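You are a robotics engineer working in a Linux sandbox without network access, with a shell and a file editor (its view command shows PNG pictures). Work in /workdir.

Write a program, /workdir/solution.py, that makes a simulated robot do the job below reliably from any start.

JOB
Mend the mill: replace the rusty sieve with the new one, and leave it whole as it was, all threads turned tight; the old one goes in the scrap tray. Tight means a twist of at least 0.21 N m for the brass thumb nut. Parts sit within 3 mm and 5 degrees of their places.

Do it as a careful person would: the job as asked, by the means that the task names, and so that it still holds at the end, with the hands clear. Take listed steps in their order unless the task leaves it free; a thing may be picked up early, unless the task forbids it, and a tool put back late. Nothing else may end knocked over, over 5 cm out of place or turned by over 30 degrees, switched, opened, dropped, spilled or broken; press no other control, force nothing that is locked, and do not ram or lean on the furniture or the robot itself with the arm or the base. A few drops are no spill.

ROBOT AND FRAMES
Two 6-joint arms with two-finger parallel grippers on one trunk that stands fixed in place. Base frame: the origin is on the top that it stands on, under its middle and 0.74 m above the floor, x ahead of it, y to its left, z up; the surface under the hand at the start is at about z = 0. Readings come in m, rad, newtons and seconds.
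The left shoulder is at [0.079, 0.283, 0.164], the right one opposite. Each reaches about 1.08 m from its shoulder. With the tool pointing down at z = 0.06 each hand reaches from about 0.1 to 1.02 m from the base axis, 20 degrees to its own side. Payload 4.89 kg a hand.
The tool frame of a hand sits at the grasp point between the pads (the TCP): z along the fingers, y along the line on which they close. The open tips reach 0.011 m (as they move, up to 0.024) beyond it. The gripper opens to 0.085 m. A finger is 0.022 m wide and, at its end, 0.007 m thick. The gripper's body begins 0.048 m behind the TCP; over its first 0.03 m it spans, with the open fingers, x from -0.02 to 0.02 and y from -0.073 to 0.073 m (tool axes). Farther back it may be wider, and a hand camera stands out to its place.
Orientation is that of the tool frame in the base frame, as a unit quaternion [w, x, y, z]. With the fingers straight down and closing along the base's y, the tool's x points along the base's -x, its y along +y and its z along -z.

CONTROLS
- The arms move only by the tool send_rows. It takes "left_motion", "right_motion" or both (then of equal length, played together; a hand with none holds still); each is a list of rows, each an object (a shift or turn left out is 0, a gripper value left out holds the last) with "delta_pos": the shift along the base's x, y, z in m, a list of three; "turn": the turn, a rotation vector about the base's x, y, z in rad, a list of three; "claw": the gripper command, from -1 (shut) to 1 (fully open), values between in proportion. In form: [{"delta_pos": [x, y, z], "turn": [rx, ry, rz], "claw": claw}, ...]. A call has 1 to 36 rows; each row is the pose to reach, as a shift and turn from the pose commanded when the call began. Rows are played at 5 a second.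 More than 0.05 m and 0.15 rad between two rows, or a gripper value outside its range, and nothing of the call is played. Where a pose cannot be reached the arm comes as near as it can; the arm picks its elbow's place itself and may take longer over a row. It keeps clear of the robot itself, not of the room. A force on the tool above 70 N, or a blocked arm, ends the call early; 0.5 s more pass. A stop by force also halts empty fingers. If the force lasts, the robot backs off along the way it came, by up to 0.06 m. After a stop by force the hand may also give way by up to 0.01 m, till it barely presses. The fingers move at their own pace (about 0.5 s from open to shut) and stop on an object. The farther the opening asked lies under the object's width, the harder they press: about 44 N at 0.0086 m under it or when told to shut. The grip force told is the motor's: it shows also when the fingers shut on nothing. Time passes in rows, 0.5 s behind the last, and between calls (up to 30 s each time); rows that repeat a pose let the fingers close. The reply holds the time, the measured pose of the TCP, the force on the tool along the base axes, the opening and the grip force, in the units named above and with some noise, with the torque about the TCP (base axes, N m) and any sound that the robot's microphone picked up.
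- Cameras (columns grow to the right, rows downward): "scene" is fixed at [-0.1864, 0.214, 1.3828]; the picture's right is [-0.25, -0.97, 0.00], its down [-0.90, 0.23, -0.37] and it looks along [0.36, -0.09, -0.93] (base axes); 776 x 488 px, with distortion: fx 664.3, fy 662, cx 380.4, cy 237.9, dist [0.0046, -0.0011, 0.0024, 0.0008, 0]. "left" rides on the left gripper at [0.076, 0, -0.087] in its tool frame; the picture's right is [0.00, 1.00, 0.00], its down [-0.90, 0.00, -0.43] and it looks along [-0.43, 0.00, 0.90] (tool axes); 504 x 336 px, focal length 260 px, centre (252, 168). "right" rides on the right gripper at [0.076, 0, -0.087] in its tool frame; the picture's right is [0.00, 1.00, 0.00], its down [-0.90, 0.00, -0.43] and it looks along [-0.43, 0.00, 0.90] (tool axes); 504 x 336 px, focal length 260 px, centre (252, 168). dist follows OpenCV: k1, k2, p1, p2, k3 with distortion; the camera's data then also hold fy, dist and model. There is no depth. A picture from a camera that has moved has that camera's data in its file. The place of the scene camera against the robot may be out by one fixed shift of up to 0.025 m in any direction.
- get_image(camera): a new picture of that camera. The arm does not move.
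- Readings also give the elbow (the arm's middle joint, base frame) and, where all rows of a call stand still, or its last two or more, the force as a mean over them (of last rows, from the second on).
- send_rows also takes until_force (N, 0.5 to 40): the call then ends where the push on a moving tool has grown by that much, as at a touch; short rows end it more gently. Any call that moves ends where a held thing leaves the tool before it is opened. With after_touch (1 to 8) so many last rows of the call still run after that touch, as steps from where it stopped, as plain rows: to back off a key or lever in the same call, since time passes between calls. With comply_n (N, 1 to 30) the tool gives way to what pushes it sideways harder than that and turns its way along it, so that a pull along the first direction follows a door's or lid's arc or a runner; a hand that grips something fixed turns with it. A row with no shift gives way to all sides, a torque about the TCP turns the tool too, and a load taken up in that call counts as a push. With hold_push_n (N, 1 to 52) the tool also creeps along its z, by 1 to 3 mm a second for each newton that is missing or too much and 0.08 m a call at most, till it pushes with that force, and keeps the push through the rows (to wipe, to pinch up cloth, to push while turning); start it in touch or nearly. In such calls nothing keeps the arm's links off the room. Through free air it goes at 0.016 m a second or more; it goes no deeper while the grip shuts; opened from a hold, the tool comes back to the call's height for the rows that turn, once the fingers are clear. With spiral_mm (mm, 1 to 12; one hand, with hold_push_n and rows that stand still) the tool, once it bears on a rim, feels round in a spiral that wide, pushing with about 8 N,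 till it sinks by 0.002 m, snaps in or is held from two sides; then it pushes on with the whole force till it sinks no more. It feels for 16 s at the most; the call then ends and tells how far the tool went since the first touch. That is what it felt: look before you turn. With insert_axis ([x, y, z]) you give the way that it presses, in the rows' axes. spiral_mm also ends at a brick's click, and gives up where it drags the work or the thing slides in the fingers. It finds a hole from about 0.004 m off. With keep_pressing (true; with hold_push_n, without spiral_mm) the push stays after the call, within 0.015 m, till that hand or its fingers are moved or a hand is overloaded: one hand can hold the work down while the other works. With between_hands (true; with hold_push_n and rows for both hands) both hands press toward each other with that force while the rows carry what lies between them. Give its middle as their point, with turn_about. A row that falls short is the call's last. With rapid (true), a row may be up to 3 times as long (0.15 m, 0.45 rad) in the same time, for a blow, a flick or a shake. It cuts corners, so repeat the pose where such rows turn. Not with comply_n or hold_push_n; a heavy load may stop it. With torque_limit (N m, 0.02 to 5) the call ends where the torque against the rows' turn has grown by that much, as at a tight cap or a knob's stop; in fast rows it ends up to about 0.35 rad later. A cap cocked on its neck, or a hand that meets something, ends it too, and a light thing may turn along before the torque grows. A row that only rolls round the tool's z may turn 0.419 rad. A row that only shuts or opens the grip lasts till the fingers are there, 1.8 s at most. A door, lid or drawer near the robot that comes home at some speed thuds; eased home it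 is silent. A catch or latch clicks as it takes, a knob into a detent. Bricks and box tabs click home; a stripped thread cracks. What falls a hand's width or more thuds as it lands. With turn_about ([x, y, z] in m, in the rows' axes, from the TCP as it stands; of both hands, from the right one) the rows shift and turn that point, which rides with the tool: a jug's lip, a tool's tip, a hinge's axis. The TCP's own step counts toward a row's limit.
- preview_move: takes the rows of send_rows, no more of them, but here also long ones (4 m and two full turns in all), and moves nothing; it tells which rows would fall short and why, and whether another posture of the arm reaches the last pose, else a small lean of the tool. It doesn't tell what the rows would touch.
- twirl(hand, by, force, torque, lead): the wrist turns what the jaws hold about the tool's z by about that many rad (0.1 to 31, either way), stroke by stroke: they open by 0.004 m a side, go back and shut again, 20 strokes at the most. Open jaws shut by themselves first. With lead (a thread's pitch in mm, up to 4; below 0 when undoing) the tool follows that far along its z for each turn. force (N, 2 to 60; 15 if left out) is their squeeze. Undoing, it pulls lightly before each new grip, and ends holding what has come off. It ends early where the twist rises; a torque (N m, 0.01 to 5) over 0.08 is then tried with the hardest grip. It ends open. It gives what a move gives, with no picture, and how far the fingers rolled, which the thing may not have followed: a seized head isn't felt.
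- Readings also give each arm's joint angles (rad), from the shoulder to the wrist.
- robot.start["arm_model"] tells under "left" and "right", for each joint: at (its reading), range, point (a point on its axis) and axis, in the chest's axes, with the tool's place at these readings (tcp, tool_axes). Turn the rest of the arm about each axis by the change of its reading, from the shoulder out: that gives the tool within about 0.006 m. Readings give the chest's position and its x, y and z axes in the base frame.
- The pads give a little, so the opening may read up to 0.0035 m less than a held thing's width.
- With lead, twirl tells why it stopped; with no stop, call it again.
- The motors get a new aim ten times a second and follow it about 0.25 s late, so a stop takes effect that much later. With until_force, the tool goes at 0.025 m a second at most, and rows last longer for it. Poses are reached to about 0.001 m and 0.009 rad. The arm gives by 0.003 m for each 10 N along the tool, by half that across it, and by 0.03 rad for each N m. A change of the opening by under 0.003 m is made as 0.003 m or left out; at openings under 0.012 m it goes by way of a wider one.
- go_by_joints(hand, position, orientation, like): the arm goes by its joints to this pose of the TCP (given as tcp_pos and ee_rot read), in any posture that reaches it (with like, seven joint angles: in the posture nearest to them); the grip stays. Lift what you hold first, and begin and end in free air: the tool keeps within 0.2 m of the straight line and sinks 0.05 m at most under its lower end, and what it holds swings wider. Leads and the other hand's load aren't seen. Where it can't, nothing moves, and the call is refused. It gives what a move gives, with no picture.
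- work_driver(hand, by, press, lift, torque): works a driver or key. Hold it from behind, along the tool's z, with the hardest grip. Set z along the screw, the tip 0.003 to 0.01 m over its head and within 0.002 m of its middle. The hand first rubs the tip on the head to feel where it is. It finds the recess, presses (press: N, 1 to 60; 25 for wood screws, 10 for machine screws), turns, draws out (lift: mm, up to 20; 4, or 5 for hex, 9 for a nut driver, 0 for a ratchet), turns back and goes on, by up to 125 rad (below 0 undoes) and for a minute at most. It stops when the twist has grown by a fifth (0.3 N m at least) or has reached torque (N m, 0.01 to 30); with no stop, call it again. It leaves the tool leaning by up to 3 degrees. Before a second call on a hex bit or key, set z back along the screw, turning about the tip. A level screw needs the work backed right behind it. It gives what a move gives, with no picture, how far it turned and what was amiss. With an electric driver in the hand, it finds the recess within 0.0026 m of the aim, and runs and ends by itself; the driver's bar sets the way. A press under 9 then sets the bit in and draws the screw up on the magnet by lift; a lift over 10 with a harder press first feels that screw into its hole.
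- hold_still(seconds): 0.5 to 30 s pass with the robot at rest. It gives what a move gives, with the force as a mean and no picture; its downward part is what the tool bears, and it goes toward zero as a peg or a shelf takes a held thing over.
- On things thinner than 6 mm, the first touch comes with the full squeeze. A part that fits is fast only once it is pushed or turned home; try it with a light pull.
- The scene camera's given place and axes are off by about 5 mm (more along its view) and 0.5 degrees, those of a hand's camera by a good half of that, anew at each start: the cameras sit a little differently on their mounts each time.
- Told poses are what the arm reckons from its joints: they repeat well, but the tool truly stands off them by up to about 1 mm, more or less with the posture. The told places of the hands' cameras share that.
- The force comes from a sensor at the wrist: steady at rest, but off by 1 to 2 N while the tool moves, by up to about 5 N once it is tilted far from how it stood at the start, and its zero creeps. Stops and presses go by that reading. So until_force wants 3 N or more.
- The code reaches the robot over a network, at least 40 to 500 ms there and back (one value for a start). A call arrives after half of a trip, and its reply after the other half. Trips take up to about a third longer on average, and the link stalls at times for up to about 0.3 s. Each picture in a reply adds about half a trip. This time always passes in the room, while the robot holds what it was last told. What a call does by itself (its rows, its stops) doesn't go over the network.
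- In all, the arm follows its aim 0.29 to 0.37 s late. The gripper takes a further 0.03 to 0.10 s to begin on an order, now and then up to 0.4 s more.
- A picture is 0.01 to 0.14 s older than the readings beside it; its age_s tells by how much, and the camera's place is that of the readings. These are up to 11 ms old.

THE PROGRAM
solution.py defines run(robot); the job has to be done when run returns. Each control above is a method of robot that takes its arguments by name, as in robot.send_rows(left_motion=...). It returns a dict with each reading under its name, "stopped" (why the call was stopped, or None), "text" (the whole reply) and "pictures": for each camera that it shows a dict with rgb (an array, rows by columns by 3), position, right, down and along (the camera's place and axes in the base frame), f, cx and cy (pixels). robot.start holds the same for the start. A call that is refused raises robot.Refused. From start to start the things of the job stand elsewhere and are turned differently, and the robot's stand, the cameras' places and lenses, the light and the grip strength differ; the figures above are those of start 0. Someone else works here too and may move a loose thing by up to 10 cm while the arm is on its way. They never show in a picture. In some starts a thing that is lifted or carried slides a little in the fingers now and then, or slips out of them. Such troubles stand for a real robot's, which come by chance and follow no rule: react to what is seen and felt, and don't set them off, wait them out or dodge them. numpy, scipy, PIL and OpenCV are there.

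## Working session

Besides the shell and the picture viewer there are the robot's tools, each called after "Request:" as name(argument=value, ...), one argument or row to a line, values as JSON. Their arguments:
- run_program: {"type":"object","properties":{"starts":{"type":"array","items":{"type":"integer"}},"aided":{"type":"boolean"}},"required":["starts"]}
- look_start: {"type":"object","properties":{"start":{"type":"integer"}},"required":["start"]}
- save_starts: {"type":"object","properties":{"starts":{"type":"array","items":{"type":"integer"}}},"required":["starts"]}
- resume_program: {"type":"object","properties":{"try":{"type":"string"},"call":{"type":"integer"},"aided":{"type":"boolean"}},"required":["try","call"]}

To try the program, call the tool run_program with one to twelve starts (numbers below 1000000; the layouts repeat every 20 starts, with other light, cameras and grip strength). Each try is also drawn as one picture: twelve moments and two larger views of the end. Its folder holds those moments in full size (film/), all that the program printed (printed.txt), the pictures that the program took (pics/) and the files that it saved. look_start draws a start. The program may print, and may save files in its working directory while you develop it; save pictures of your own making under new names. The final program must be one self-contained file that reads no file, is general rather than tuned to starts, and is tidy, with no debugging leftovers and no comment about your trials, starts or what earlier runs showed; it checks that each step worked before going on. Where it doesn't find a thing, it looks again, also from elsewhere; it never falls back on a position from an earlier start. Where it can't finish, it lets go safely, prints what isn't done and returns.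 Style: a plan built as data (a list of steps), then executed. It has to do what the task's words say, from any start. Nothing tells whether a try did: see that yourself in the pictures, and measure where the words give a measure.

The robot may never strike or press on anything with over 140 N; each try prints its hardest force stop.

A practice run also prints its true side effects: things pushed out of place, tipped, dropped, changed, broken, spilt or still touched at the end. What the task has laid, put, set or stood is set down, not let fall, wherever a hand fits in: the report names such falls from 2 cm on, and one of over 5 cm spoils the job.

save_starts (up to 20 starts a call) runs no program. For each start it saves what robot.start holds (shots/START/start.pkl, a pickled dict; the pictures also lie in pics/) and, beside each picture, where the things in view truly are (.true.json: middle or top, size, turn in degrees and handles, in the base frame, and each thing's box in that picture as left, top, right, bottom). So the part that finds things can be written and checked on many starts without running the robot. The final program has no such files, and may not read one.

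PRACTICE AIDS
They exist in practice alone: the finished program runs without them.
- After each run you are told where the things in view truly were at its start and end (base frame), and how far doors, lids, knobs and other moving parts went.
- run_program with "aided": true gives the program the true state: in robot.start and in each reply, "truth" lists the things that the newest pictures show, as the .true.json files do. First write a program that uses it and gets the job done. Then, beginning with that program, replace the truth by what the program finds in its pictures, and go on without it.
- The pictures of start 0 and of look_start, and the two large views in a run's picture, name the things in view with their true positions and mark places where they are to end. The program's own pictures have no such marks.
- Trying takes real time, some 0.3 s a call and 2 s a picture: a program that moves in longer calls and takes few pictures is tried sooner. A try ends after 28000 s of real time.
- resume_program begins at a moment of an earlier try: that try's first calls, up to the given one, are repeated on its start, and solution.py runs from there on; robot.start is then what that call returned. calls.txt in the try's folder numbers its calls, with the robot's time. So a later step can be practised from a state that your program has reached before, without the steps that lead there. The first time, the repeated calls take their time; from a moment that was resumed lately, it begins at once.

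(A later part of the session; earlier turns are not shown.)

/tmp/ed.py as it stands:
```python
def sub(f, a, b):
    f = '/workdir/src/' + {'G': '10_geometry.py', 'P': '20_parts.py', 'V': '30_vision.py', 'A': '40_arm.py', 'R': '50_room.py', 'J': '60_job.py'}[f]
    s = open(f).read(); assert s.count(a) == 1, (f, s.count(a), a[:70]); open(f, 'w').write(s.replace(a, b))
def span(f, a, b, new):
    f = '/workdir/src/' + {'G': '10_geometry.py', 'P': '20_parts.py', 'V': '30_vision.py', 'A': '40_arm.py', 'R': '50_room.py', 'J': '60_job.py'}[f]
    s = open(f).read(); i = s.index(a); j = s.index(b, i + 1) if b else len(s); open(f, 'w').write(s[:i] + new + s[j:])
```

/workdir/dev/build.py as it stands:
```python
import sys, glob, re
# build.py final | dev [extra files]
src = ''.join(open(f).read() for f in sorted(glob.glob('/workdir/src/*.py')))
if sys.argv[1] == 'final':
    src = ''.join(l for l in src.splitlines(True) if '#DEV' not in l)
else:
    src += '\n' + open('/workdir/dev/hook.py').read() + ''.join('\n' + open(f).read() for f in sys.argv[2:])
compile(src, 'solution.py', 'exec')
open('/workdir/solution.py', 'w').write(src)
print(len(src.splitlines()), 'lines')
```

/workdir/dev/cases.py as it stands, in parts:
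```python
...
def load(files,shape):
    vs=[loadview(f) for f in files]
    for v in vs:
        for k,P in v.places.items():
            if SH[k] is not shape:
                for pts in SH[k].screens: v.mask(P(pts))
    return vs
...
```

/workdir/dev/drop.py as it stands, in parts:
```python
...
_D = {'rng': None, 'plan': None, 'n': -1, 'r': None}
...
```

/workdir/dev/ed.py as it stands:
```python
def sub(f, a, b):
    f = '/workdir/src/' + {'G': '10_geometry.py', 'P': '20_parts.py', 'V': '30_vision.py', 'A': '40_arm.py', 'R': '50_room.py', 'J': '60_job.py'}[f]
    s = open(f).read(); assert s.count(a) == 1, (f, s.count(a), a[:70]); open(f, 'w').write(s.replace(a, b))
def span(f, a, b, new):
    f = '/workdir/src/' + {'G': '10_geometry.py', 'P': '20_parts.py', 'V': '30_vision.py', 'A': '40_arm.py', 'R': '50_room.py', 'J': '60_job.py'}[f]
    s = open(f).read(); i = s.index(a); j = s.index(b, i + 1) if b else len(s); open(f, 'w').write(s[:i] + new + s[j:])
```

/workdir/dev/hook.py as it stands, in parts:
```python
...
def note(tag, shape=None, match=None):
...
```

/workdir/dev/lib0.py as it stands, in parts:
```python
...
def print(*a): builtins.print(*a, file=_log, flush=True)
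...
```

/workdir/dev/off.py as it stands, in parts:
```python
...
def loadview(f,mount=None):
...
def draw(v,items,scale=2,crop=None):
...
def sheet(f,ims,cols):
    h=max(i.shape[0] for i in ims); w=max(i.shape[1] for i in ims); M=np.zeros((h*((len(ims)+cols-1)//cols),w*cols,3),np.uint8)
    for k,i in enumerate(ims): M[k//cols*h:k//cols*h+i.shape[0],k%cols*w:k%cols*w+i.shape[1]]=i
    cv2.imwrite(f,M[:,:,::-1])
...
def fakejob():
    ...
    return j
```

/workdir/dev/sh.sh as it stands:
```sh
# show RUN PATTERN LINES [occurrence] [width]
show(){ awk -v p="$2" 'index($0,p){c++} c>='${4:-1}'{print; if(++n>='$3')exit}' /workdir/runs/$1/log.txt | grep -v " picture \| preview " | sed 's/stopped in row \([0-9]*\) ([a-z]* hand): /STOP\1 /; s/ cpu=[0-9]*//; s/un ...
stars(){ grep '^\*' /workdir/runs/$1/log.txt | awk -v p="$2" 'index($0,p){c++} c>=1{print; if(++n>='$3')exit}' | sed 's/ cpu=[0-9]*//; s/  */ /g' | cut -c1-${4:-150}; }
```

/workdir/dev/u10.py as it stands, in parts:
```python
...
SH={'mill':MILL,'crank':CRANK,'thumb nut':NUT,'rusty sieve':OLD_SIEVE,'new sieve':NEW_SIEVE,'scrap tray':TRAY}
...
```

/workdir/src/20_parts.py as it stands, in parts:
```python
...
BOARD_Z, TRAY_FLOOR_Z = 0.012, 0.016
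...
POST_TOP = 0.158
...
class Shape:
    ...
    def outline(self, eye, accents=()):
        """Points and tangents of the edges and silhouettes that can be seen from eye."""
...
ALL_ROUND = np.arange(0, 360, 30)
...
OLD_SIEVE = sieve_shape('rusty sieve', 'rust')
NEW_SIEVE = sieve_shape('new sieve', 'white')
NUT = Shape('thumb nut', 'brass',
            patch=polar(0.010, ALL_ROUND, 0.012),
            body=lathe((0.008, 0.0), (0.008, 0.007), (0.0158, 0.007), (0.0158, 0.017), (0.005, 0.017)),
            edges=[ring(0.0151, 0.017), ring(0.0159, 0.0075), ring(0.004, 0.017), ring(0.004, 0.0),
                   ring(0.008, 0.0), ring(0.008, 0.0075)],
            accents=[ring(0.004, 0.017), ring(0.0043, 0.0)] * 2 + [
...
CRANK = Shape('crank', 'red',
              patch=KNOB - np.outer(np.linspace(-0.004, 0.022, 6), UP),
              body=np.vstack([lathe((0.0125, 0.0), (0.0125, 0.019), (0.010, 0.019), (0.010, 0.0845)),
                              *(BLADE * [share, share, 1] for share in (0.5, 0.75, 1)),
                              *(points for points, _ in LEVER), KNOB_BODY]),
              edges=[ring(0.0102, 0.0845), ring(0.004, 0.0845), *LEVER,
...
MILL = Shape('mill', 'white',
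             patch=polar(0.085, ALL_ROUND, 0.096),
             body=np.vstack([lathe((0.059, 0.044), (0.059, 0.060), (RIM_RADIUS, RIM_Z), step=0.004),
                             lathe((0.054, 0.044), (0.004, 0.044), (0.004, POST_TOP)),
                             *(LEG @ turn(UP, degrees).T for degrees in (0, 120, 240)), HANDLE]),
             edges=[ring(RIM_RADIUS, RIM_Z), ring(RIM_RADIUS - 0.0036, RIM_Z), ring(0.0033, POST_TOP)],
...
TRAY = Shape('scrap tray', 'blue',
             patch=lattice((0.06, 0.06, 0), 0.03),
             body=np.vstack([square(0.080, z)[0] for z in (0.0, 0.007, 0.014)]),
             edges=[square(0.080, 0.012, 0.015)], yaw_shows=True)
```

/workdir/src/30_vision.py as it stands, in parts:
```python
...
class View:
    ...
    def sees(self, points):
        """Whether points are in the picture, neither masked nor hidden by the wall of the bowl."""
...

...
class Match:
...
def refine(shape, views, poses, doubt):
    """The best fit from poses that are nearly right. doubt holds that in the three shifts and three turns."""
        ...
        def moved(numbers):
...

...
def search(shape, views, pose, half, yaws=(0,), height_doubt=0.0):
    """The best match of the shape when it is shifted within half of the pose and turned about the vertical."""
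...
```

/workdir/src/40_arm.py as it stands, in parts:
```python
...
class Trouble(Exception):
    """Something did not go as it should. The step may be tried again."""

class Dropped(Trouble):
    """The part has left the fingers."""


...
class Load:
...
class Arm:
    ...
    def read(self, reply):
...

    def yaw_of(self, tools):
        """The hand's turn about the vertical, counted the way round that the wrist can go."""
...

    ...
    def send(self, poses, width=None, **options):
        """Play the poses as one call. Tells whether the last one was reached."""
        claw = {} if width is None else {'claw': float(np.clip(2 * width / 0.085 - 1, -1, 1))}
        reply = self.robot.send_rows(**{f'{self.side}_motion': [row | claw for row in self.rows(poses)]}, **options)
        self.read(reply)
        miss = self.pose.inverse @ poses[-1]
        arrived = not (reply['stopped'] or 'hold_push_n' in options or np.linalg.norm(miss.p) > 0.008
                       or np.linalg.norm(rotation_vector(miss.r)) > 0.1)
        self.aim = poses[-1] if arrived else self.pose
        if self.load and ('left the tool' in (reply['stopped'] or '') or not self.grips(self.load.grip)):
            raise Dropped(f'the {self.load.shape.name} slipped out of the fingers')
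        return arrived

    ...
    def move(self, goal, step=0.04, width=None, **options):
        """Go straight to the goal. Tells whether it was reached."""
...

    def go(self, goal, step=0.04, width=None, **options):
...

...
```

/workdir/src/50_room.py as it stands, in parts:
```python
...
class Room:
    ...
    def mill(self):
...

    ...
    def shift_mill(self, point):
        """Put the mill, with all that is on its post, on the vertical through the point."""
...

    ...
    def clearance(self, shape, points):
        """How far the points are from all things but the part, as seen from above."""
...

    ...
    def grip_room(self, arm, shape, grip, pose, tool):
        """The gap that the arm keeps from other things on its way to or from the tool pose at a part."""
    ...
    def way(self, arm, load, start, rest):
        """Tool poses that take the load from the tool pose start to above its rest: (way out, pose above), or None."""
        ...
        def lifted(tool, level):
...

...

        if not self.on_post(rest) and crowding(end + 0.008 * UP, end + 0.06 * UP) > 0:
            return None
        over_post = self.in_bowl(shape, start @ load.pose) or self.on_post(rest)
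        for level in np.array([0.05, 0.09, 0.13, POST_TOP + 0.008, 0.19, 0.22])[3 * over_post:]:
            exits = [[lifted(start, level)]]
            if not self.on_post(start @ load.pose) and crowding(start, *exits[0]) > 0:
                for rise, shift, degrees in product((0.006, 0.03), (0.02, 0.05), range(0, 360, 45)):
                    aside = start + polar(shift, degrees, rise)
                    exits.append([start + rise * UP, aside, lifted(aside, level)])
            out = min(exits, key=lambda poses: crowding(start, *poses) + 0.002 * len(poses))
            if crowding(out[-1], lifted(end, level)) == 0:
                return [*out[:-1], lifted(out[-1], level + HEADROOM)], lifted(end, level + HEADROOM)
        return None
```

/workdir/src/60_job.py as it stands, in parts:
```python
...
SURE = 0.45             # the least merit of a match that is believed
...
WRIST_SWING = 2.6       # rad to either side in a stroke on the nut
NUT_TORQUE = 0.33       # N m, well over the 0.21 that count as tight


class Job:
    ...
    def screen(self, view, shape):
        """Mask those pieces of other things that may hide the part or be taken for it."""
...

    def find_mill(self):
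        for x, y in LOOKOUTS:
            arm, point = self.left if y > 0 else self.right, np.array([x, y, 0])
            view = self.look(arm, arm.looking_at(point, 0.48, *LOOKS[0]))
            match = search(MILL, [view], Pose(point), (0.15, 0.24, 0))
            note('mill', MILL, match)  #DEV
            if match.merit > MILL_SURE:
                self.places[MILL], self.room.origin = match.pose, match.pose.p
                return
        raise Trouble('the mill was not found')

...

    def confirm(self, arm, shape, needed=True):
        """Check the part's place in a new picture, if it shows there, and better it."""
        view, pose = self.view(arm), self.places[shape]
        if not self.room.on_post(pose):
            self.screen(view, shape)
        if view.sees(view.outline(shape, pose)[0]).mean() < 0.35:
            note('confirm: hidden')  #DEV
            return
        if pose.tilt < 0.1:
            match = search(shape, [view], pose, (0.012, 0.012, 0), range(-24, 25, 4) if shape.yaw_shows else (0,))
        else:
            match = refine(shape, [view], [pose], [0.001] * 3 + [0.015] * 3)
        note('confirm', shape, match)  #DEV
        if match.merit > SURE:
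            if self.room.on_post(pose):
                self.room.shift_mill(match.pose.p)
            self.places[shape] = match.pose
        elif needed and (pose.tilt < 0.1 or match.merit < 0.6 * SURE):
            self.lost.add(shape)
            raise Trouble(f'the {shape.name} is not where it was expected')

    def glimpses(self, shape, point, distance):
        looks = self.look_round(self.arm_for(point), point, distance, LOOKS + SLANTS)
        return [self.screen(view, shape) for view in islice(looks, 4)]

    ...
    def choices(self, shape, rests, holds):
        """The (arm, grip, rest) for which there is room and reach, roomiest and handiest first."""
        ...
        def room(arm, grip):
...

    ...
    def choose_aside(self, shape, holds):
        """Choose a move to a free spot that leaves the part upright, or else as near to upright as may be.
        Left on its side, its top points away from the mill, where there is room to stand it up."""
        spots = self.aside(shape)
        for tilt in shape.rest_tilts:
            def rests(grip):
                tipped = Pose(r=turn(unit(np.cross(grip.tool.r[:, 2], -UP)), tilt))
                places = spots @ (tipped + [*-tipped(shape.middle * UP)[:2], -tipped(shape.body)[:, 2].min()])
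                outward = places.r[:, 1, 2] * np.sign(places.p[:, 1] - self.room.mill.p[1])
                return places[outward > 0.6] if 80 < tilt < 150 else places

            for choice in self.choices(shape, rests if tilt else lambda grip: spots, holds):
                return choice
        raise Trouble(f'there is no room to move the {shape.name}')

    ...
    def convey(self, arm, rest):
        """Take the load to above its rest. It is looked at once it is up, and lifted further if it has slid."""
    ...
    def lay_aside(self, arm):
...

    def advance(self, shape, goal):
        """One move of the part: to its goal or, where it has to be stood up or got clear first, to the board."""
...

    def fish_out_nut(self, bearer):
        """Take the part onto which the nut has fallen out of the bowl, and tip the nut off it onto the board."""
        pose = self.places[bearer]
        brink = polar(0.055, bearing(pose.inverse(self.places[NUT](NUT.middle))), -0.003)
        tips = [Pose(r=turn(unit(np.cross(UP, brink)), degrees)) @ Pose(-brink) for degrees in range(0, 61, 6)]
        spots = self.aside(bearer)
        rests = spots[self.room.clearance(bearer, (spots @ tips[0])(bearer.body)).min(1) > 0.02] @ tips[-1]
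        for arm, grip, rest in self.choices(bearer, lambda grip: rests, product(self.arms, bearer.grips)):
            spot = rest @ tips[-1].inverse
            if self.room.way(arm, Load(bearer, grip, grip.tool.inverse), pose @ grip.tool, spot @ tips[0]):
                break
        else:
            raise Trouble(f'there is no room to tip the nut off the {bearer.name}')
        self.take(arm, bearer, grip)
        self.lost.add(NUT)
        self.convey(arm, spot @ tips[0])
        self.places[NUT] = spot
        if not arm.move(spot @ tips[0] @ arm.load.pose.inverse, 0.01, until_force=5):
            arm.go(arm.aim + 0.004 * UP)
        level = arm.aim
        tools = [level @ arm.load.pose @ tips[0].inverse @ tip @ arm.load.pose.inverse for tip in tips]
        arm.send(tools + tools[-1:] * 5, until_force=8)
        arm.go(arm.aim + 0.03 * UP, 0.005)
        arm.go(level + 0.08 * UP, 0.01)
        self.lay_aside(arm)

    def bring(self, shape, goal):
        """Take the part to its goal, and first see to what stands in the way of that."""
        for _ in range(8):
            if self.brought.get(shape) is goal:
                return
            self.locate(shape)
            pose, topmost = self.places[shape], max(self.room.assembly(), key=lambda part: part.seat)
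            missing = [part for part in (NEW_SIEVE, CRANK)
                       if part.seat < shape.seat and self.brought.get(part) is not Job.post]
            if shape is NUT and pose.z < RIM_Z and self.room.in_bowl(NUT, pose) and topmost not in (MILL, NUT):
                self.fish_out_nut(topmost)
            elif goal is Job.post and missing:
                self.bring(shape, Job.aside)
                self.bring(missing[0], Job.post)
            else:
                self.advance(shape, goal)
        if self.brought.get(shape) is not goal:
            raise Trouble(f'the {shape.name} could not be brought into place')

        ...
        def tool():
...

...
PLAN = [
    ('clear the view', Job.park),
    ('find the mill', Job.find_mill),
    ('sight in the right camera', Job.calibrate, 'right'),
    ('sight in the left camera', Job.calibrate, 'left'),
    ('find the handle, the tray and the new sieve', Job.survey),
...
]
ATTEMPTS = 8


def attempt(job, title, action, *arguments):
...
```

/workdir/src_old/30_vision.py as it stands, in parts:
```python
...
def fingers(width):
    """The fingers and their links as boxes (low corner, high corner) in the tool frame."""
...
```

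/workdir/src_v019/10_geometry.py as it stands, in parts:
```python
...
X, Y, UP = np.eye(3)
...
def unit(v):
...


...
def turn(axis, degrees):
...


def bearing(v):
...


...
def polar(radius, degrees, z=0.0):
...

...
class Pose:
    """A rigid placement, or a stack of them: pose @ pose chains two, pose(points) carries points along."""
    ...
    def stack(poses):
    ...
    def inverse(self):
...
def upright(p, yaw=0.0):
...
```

View /tmp/s.png

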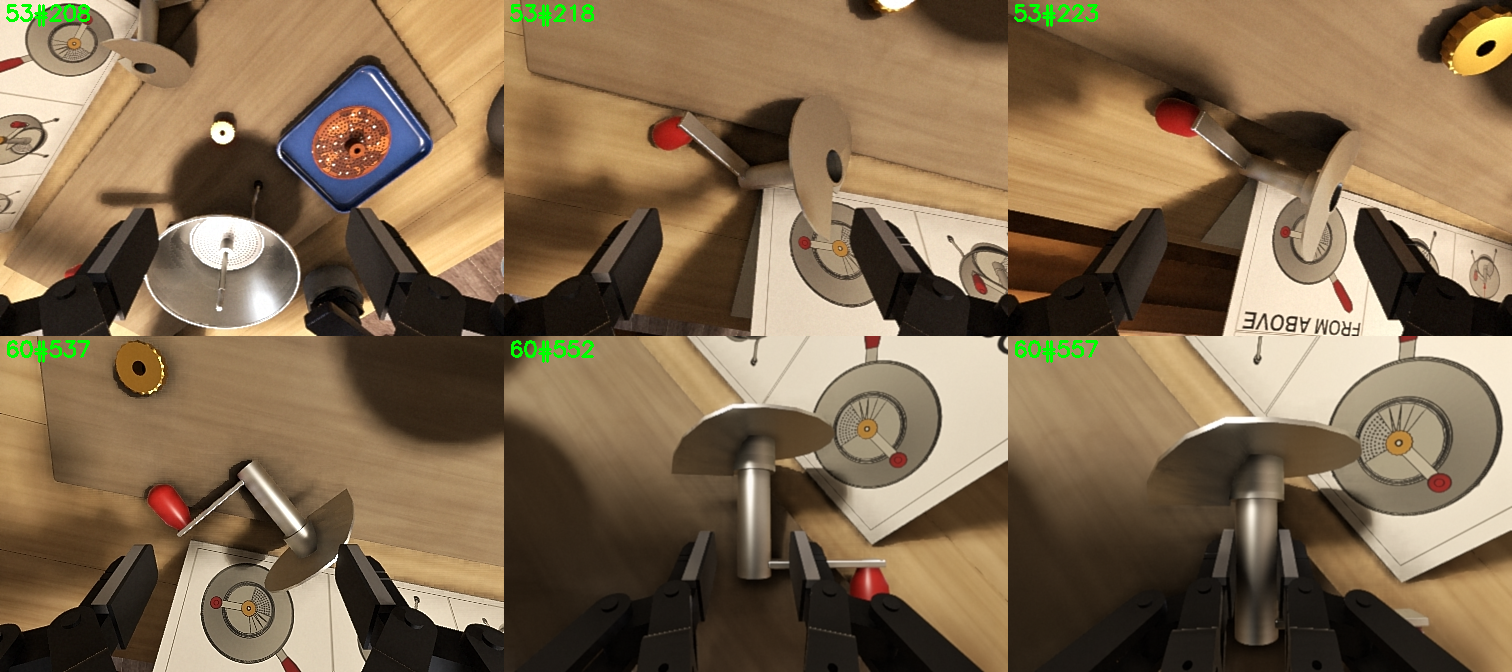

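```bash
cd /workdir && . dev/sh.sh; stars 023_start57 "DROP ('thumb" 70 150 | grep -v "hunt far\|^\* choose.*tilt=60" | head -42; echo; grep -a -B14 "no way for the crank" runs/023_start58/log.txt | grep -v picture | sed 's/ cpu=[0-9]*//; s/  */ /g' | cut -c1-170
```

```text
* DROP ('thumb nut', 'on') at r=0.023
* !!!!! put the thumb nut on the post: the thumb nut slipped out of the fingers
* mill mill p=[233.1 28.7 0. ] yaw=45.0 tilt=0.0 merit=0.84 ERR=[-0.6 -0.2 0. ] trueyaw=-89.0 truetilt=0
* hunt near thumb nut p=[274.1 29.7 70.8] yaw=-123.1 tilt=91.1 merit=0.75 ERR=[-3.7 2.1 0.7] trueyaw=76.0 truetilt=76
* confirm crank p=[234.1 29.8 54. ] yaw=-87.0 tilt=0.0 merit=0.60 ERR=[ 1.9 1.8 -0. ] trueyaw=-93.0 truetilt=1
* confirm crank p=[233. 30.8 54. ] yaw=-93.3 tilt=0.0 merit=0.43 ERR=[-1. 2.8 -0. ] trueyaw=-93.0 truetilt=1
* !!!!! put the thumb nut on the post: the crank is not where it was expected
* mill mill p=[233.1 28.8 0. ] yaw=45.0 tilt=0.0 merit=0.86 ERR=[-0.6 -0.1 0. ] trueyaw=-89.0 truetilt=0
* confirm crank p=[233.8 30.7 54. ] yaw=-93.5 tilt=0.0 merit=0.66 ERR=[-0.2 2.7 -0. ] trueyaw=-93.0 truetilt=1
* confirm crank p=[233. 31.2 54. ] yaw=-93.2 tilt=0.0 merit=0.43 ERR=[-1. 3.3 -0. ] trueyaw=-93.0 truetilt=1
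* !!!!! put the thumb nut on the post: the crank is not where it was expected
* mill mill p=[232.9 28.5 0. ] yaw=45.0 tilt=0.0 merit=1.03 ERR=[-0.8 -0.4 0. ] trueyaw=-89.0 truetilt=0
* confirm crank p=[233. 28.5 54. ] yaw=-85.4 tilt=0.0 merit=0.56 ERR=[ 1.4 0.5 -0. ] trueyaw=-93.0 truetilt=1
* confirm crank p=[231.7 29.6 54. ] yaw=-93.1 tilt=0.0 merit=0.52 ERR=[-2.2 1.6 -0. ] trueyaw=-93.0 truetilt=1
* !!!!! put the thumb nut on the post: the right hand was held up on its way
* mill mill p=[233.2 28.7 0. ] yaw=45.0 tilt=0.0 merit=0.89 ERR=[-0.5 -0.2 0. ] trueyaw=-89.0 truetilt=0
* confirm crank p=[233.4 26.8 54. ] yaw=-92.8 tilt=0.0 merit=0.81 ERR=[-0.5 -1.2 -0. ] trueyaw=-93.0 truetilt=1
* confirm crank p=[233.7 27. 54. ] yaw=-93.2 tilt=0.0 merit=0.85 ERR=[-0.3 -1. -0. ] trueyaw=-93.0 truetilt=1
* confirm crank p=[232.7 24. 54. ] yaw=-92.3 tilt=0.0 merit=0.49 ERR=[-1. -4. -0.] trueyaw=-93.0 truetilt=1
* held [-0.3 3.8 -0.1] crank p=[232.2 27.7 185.8] yaw=-95.3 tilt=0.0 merit=0.69 ERR=[-2.4 -0.3 -0.2] trueyaw=-93.0 truetilt=1
* choose right margin 0.005 thick 0.02 cost 0.00 take 2/0 leave -0/0 exits 1 crank p=[ 375.8 -229.1 12. ] yaw=179.8 tilt=0.0 merit=0.00
* confirm crank p=[ 375.4 -229.8 12. ] yaw=-178.1 tilt=0.0 merit=0.96 ERR=[-1.6 -0.4 0. ] trueyaw=-178.0 truetilt=0
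* hunt near thumb nut p=[251.5 8.9 69.5] yaw=23.8 tilt=172.6 merit=0.65 ERR=[ 0. -0.1 2. ] trueyaw=16.0 truetilt=180
* hunt near thumb nut p=[251.2 10.1 65.8] yaw=95.3 tilt=176.2 merit=0.78 ERR=[-0.3 -0.3 -1.7] trueyaw=16.0 truetilt=180
* confirm new sieve p=[231.9 28.8 48. ] yaw=-0.3 tilt=0.0 merit=0.76 ERR=[-1.1 -0.2 0. ] trueyaw=-89.0 truetilt=0
* confirm new sieve p=[234.4 32.2 48. ] yaw=-0.3 tilt=0.0 merit=0.69 ERR=[1.4 3.2 0. ] trueyaw=-89.0 truetilt=0
* confirm new sieve p=[234.9 29.2 48. ] yaw=-0.3 tilt=0.0 merit=0.72 ERR=[-0.1 0.2 0. ] trueyaw=-85.0 truetilt=0
* held [-0.2 -0. -0.4] new sieve p=[234.5 28.8 186. ] yaw=-0.5 tilt=0.1 merit=0.97 ERR=[-0.4 -0.2 0. ] trueyaw=-85.0 truetilt=0
* choose right margin 0.005 thick 0.02 cost 0.20 take 60/30 leave 60/30 exits 1 new sieve p=[395.8 -9.1 12. ] yaw=-60.2 tilt=0.0 merit=0.00
* confirm new sieve p=[394.7 -10. 12. ] yaw=-60.3 tilt=0.0 merit=1.02 ERR=[-1.3 0. 0. ] trueyaw=-144.0 truetilt=0
* hunt near thumb nut p=[ 416.4 -111.7 28. ] yaw=-155.0 tilt=178.4 merit=0.87 ERR=[-0.6 0. -1.5] trueyaw=-100.0 truetilt=180
* choose right margin 0.005 thick 0.032 cost 0.70 take 55/14 leave 30/15 exits 1 thumb nut p=[ 395.8 -129.1 29. ] yaw=179.8 tilt=180.0 merit=0.00
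* confirm thumb nut p=[ 416.4 -111.5 27.9] yaw=-155.0 tilt=178.4 merit=0.95 ERR=[-0.6 0.3 -1.6] trueyaw=-100.0 truetilt=180
* confirm thumb nut p=[ 416.5 -111.3 28.5] yaw=-154.9 tilt=178.8 merit=0.74 ERR=[-0.5 0.5 -1. ] trueyaw=-100.0 truetilt=180
* confirm thumb nut p=[ 416.5 -111.3 29.3] yaw=-154.9 tilt=178.9 merit=0.57 ERR=[-0.5 -0.4 -0.2] trueyaw=-100.0 truetilt=180
* held [-0.5 0.1 -0.1] thumb nut p=[ 416.3 -111.1 87.7] yaw=-154.9 tilt=178.9 merit=0.68 ERR=[-0.7 -0.2 0.2] trueyaw=-100.0 truetilt=180
* hunt near thumb nut p=[ 395.1 -129.2 28.3] yaw=144.3 tilt=178.6 merit=0.87 ERR=[-0.9 -0.4 -1.2] trueyaw=-125.0 truetilt=180
* choose right margin 0.002 thick 0.032 cost 1.00 take 84/46 leave -90/45 exits 1 thumb nut p=[ 395.8 -120.6 27.7] yaw=-0.2 tilt=90.0 merit=0.00
* confirm thumb nut p=[ 395.5 -129.2 28.4] yaw=144.3 tilt=178.5 merit=0.98 ERR=[-0.5 -0.4 -1.1] trueyaw=-125.0 truetilt=180
* confirm thumb nut p=[ 395.1 -129.4 28.7] yaw=144.3 tilt=178.3 merit=0.92 ERR=[-0.8 -0.7 -0.8] trueyaw=-125.0 truetilt=180
* confirm thumb nut p=[ 394.4 -128.7 29.2] yaw=144.3 tilt=178.2 merit=0.87 ERR=[-1.6 0. -0.3] trueyaw=-125.0 truetilt=180
* held [ 0. -0. 0.9] thumb nut p=[ 394.2 -128.7 128.5] yaw=144.3 tilt=178.2 merit=0.92 ERR=[-0.8 0. 1. ] trueyaw=-125.0 truetilt=180

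#304 [545] r [280.4 17.5 114.5] yaw=-58/30 w=37.6 F=[-0.4, 1.9, -0.7] Mz=-0.05 {'until_force': 5} 
#305 [546] r [281.8 16.8 114.7] yaw=-58/30 w=37.6 F=[-0.4, 2.3, -0.2] Mz=-0.07 
#306 [548] r [281.7 16.9 114.9] yaw=-58/30 w=18.4 F=[-0.6, 2.5, 0.6] Mz=-0.07 
* confirm crank p=[283.4 10.7 54. ] yaw=-82.7 tilt=0.0 merit=0.46 ERR=[-2.4 -0.2 -0. ] trueyaw=-81.0 truetilt=1
#308 [554] r [281.8 16.2 247.6] yaw=-58/30 w=18.4 F=[0.4, 1.4, -2.8] Mz=-0.1 {'until_force': 5} 
* held [ 0. 0.2 -0.1] crank p=[283.5 10.4 186.6] yaw=-81.8 tilt=0.2 merit=0.49 ERR=[-2. -0.6 0.6] trueyaw=-81.0 truetilt=1
#310 [558] r [ 405.1 -267.5 247.4] yaw=-3/30 w=18.4 F=[-0.4, 1.2, -2.6] Mz=-0.11 
#311 [566] r [ 405.2 -267.8 76.2] yaw=-3/30 w=18.4 F=[-0.4, 1.2, -2.2] Mz=-0.13 {'until_force': 5} 
#312 [571] r [ 456.9 -201.3 94.1] yaw=10/47 w=18.4 F=[-0.9, 2.1, -2.6] Mz=0.08 {'until_force': 8} 
#313 [573] r [ 456.4 -201.3 123.7] yaw=10/47 w=18.4 F=[-0.4, 2.7, -2.9] Mz=0.04 
#314 [576] r [ 405.6 -267.1 156.4] yaw=-3/30 w=18.4 F=[-0.6, 2.2, -1.9] Mz=-0.18 
* choose right margin 0.005 thick 0.02 cost 0.40 take -4/30 leave 1/30 exits 1 crank p=[ 444.5 -105.9 12. ] yaw=-28.5 tilt=0.0 merit=0.00
* !!!!! lay the thumb nut aside: there is no way for the crank
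```

```bash
cd /workdir && python3 - <<'E'
import sys; sys.path.insert(0,'dev')
from ed import *
sub('A','''class Dropped(Trouble):
    """The part has left the fingers."""
''','''class NoRoom(Trouble):
    """No grip on the part has room. Nothing was moved."""
''')
sub('A',"raise Dropped(","raise Trouble(")
sub('J',"raise Trouble(f'there is no room to move the {shape.name}')","raise NoRoom(f'there is no room to move the {shape.name}')")
sub('R','''                    aside = start + polar(shift, degrees, rise)
                    exits.append([start + rise * UP, aside, lifted(aside, level)])
''','''                    raised = lifted(start, BOARD_Z) + rise * UP
                    aside = raised + polar(shift, degrees)
                    exits.append([raised, aside, lifted(aside, level)])
''')
span('J',"    def fish_out_nut","    def bring",'''    def tip_nut_off(self, bearer, over_bowl):
        """Lift the part onto which the nut has fallen, tip the nut off it into the bowl or onto the board,
        and lay the part aside."""
        pose = self.places[bearer]
        brink = polar(0.055, bearing(pose.inverse(self.places[NUT](NUT.middle))), -0.003)
        pivot = Pose(-0.015 * UP if over_bowl else -brink)
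        tips = [Pose(r=turn(unit(np.cross(UP, brink)), degrees)) @ pivot for degrees in range(0, 61, 6)]
        if over_bowl:
            spots = Pose.stack([upright(self.room.mill((POST_TOP + 0.045) * UP), pose.yaw + yaw) for yaw in ALL_ROUND])
        else:
            spots = self.aside(bearer)
            spots = spots[self.room.clearance(bearer, (spots @ pivot)(bearer.body)).min(1) > 0.02]
        for arm, grip, rest in self.choices(bearer, lambda grip: spots @ tips[-1], product(self.arms, bearer.grips)):
            spot = rest @ tips[-1].inverse
            if self.room.way(arm, Load(bearer, grip, grip.tool.inverse), pose @ grip.tool, spot @ pivot):
                break
        else:
            raise NoRoom(f'there is no room to tip the nut off the {bearer.name}')
        self.take(arm, bearer, grip)
        self.lost.add(NUT)
        self.convey(arm, spot @ pivot)
        if not over_bowl:
            self.places[NUT] = spot
        if not arm.move(spot @ pivot @ arm.load.pose.inverse, 0.01, until_force=5):
            arm.go(arm.aim + 0.004 * UP)
        level = arm.aim
        tools = [level @ arm.load.pose @ pivot.inverse @ tip @ arm.load.pose.inverse for tip in tips]
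        arm.send(tools + tools[-1:] * 5, until_force=8)
        arm.go(arm.aim + 0.03 * UP, 0.005)
        arm.go(level + 0.08 * UP, 0.01)
        self.lay_aside(arm)

    def fish_out_nut(self, bearer):
        """Get the nut out of the bowl: with the fingers where they have room, else on the part that it lies on.
        A nut on its edge would roll off the crank on the way, so it is first tipped down onto the sieve."""
        if self.setbacks < ATTEMPTS / 2:
            with suppress(NoRoom):
                return self.advance(NUT, Job.aside)
        self.tip_nut_off(bearer, over_bowl=bearer is CRANK and abs(self.places[NUT].tilt - 90) < 65)

''')
sub('J',"\nATTEMPTS = 8\n","\n")
sub('J',"NUT_TORQUE = 0.33       # N m, well over the 0.21 that count as tight\n","NUT_TORQUE = 0.33       # N m, well over the 0.21 that count as tight\nATTEMPTS = 8            # at each step of the plan\n")
E
grep -n "Dropped" src/*.py; tail -32 src/60_job.py | head -12
cat > dev/u12.py <<'E'
exec(open('/workdir/dev/u10.py').read().split("if __name__")[0])
class Stop(Exception): pass
def take(s,arm,shape,g):
    a=s.places[shape]@g.entry; raise Stop(f'{shape.name} {arm.side} cost {g.cost:.2f} play {g.play} entry {arm.yaw_of(a):.0f}/{180-a.tilt:.0f} room {s.room.grip_room(arm,shape,g,s.places[shape],a)*1000:.1f}')
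Job.take=take
for run in sys.argv[1:]:
    L=open(f'/workdir/runs/{run}/log.txt').read().split('\n'); i=next(n for n,l in enumerate(L) if "DROP ('thumb" in l); i=next(n for n in range(i,len(L)) if L[n].startswith('* choose'))
    f=next(l for l in L[i:] if ' picture ' in l).split()[-1]; v=loadview(f'/workdir/runs/{run}/{f}.pkl')
    j=fakejob(); j.places.update({SH[k]:P for k,P in v.places.items()}); j.room.origin=j.room.mill.p
    for sb in (0,5):
        j.setbacks=sb; t=time.time()
        try: j.fish_out_nut(CRANK)
        except (Stop,Trouble) as e: print(run,sb,f'tilt {j.places[NUT].tilt:.0f}',e,f'{time.time()-t:.0f}s',flush=True)
E
(python3 dev/u12.py 023_start{52,54,57,58} > /tmp/a.txt 2>&1 & python3 dev/u12.py 023_start{59,60,61} > /tmp/b.txt 2>&1; wait); cat /tmp/a.txt /tmp/b.txt
```

```text
    ('take the hands away', Job.park),
]


def attempt(job, title, action, *arguments):
    """Do one step of the plan, starting it anew after each trouble. Tells whether it got done."""
    for job.setbacks in range(ATTEMPTS):
        try:
            if job.setbacks and MILL in job.places:
                job.check_mill()
            action(job, *arguments)
            return True
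Traceback (most recent call last):
  File "/workdir/dev/u12.py", line 1, in <module>
    exec(open('/workdir/dev/u10.py').read().split("if __name__")[0])
    ~~~~^^^^^^^^^^^^^^^^^^^^^^^^^^^^^^^^^^^^^^^^^^^^^^^^^^^^^^^^^^^^
  File "<string>", line 1
    exec(open('/workdir/dev/u4.py').read().split("
                                                 ^
SyntaxError: unterminated string literal (detected at line 1)
Traceback (most recent call last):
  File "/workdir/dev/u12.py", line 1, in <module>
    exec(open('/workdir/dev/u10.py').read().split("if __name__")[0])
    ~~~~^^^^^^^^^^^^^^^^^^^^^^^^^^^^^^^^^^^^^^^^^^^^^^^^^^^^^^^^^^^^
  File "<string>", line 1
    exec(open('/workdir/dev/u4.py').read().split("
                                                 ^
SyntaxError: unterminated string literal (detected at line 1)
```

```bash
cd /workdir && sed -i '1s/.*/exec(open("\/workdir\/dev\/u10.py").read().split("\\nif __name__")[0])/' dev/u12.py && (python3 dev/u12.py 023_start{52,54,57,58} > /tmp/a.txt 2>&1 & python3 dev/u12.py 023_start{59,60,61} > /tmp/b.txt 2>&1; wait); cat /tmp/a.txt /tmp/b.txt
```

```text
023_start52 0 tilt 93 crank right cost 0.30 play 0.018 entry 119/30 room 6.9 16s
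023_start52 5 tilt 93 crank right cost 0.30 play 0.018 entry 119/45 room 15.1 0s
023_start54 0 tilt 173 crank right cost 0.30 play 0.018 entry 88/30 room 6.9 18s
023_start54 5 tilt 173 crank right cost 0.30 play 0.018 entry 58/30 room 6.8 0s
023_start57 0 tilt 91 crank left cost 0.40 play 0.018 entry -60/30 room 6.9 17s
023_start57 5 tilt 91 crank left cost 0.00 play 0.018 entry -90/0 room 11.3 0s
023_start58 0 tilt 178 crank right cost 0.40 play 0.018 entry -59/30 room 6.6 17s
023_start58 5 tilt 178 crank right cost 0.40 play 0.018 entry -59/30 room 6.6 0s
023_start59 0 tilt 22 thumb nut right cost 0.60 play 0.018 entry -8/15 room 2.0 5s
023_start59 5 tilt 22 crank right cost 0.00 play 0.018 entry 89/0 room 5.3 0s
023_start60 0 tilt 143 crank left cost 0.40 play 0.018 entry -57/30 room 6.8 18s
023_start60 5 tilt 143 crank left cost 0.40 play 0.018 entry -57/30 room 6.8 0s
023_start61 0 tilt 86 crank left cost 0.40 play 0.018 entry -60/30 room 7.0 23s
023_start61 5 tilt 86 crank left cost 0.40 play 0.018 entry -60/30 room 7.0 0s
```

```bash
cd /workdir && cat > dev/u13.py <<'E'
exec(open('/workdir/dev/off.py').read())
SH={'mill':MILL,'crank':CRANK,'thumb nut':NUT,'rusty sieve':OLD_SIEVE,'new sieve':NEW_SIEVE,'scrap tray':TRAY}
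ims=[]
for run,pat,ks in (('023_start57','* confirm crank p=[234.1  29.8',(0,)),('023_start57','* confirm crank p=[233.   30.8',(0,)),('023_start58','* confirm crank p=[283.4  10.7',(0,))):
    L=open(f'/workdir/runs/{run}/log.txt').read().split('\n'); i=next(n for n,l in enumerate(L) if l.startswith(pat))
    v=loadview(f'/workdir/runs/{run}/{L[i-1].split()[-1]}.pkl'); P=v.places['crank']
    ims.append(draw(v,[(CRANK,P),(MILL,v.mill)],1))
sheet('/tmp/s.png',ims,3)
E
python3 dev/u13.py
```

```text
(no output)
```

View /tmp/s.png

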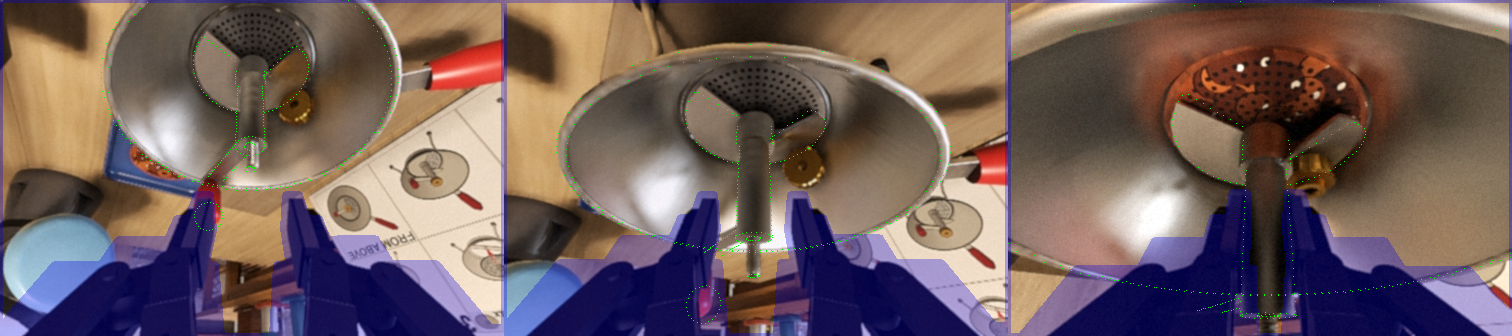

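```bash
cd /workdir && python3 - <<'E'
import sys; sys.path.insert(0,'dev')
from ed import *
span('J',"    def confirm(","    def glimpses",'''    def confirm(self, arm, shape, needed=True):
        """Check the part's place in a new picture, if it shows there, and better it."""
        view, pose = self.view(arm), self.places[shape]
        on_post, level = self.room.on_post(pose), pose.tilt < 0.1
        if not on_post:
            self.screen(view, shape)
        if view.sees(view.outline(shape, pose)[0]).mean() < 0.35:
            note('confirm: hidden')  #DEV
            return
        if level:
            match = search(shape, [view], pose, (0.012, 0.012, 0), range(-24, 25, 4) if shape.yaw_shows else (0,))
        else:
            match = refine(shape, [view], [pose], [0.001] * 3 + [0.015] * 3)
        note('confirm', shape, match)  #DEV
        if match.merit > SURE:
            if on_post:
                self.room.shift_mill(match.pose.p)
            self.places[shape] = match.pose
        elif needed and (level and not on_post or match.merit < 0.6 * SURE):
            self.lost.add(shape)
            raise Trouble(f'the {shape.name} is not where it was expected')

''')
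E
cat > dev/drop_nut2.py <<'E'
def DROP_PLAN(rng):
    _D['carry_out'] = rng.random() < 0.5; note(f"DROP carry_out {_D['carry_out']}")
    return {('thumb nut', 'off'): round(rng.uniform(0.01, 0.07), 3)}
_fish = Job.fish_out_nut
def _dfish(self, bearer):
    note(f'FISH {bearer.name}', NUT, Match(self.places[NUT], 0))
    if bearer is not CRANK and _D['carry_out']: return self.tip_nut_off(bearer, False)
    if bearer is CRANK and _D['carry_out']: return self.tip_nut_off(bearer, True)
    return _fish(self, bearer)
Job.fish_out_nut = _dfish
del PLAN[7:]
ATTEMPTS = 5
E
python3 dev/build.py dev dev/drop.py dev/drop_nut2.py
```

```text
1704 lines
```

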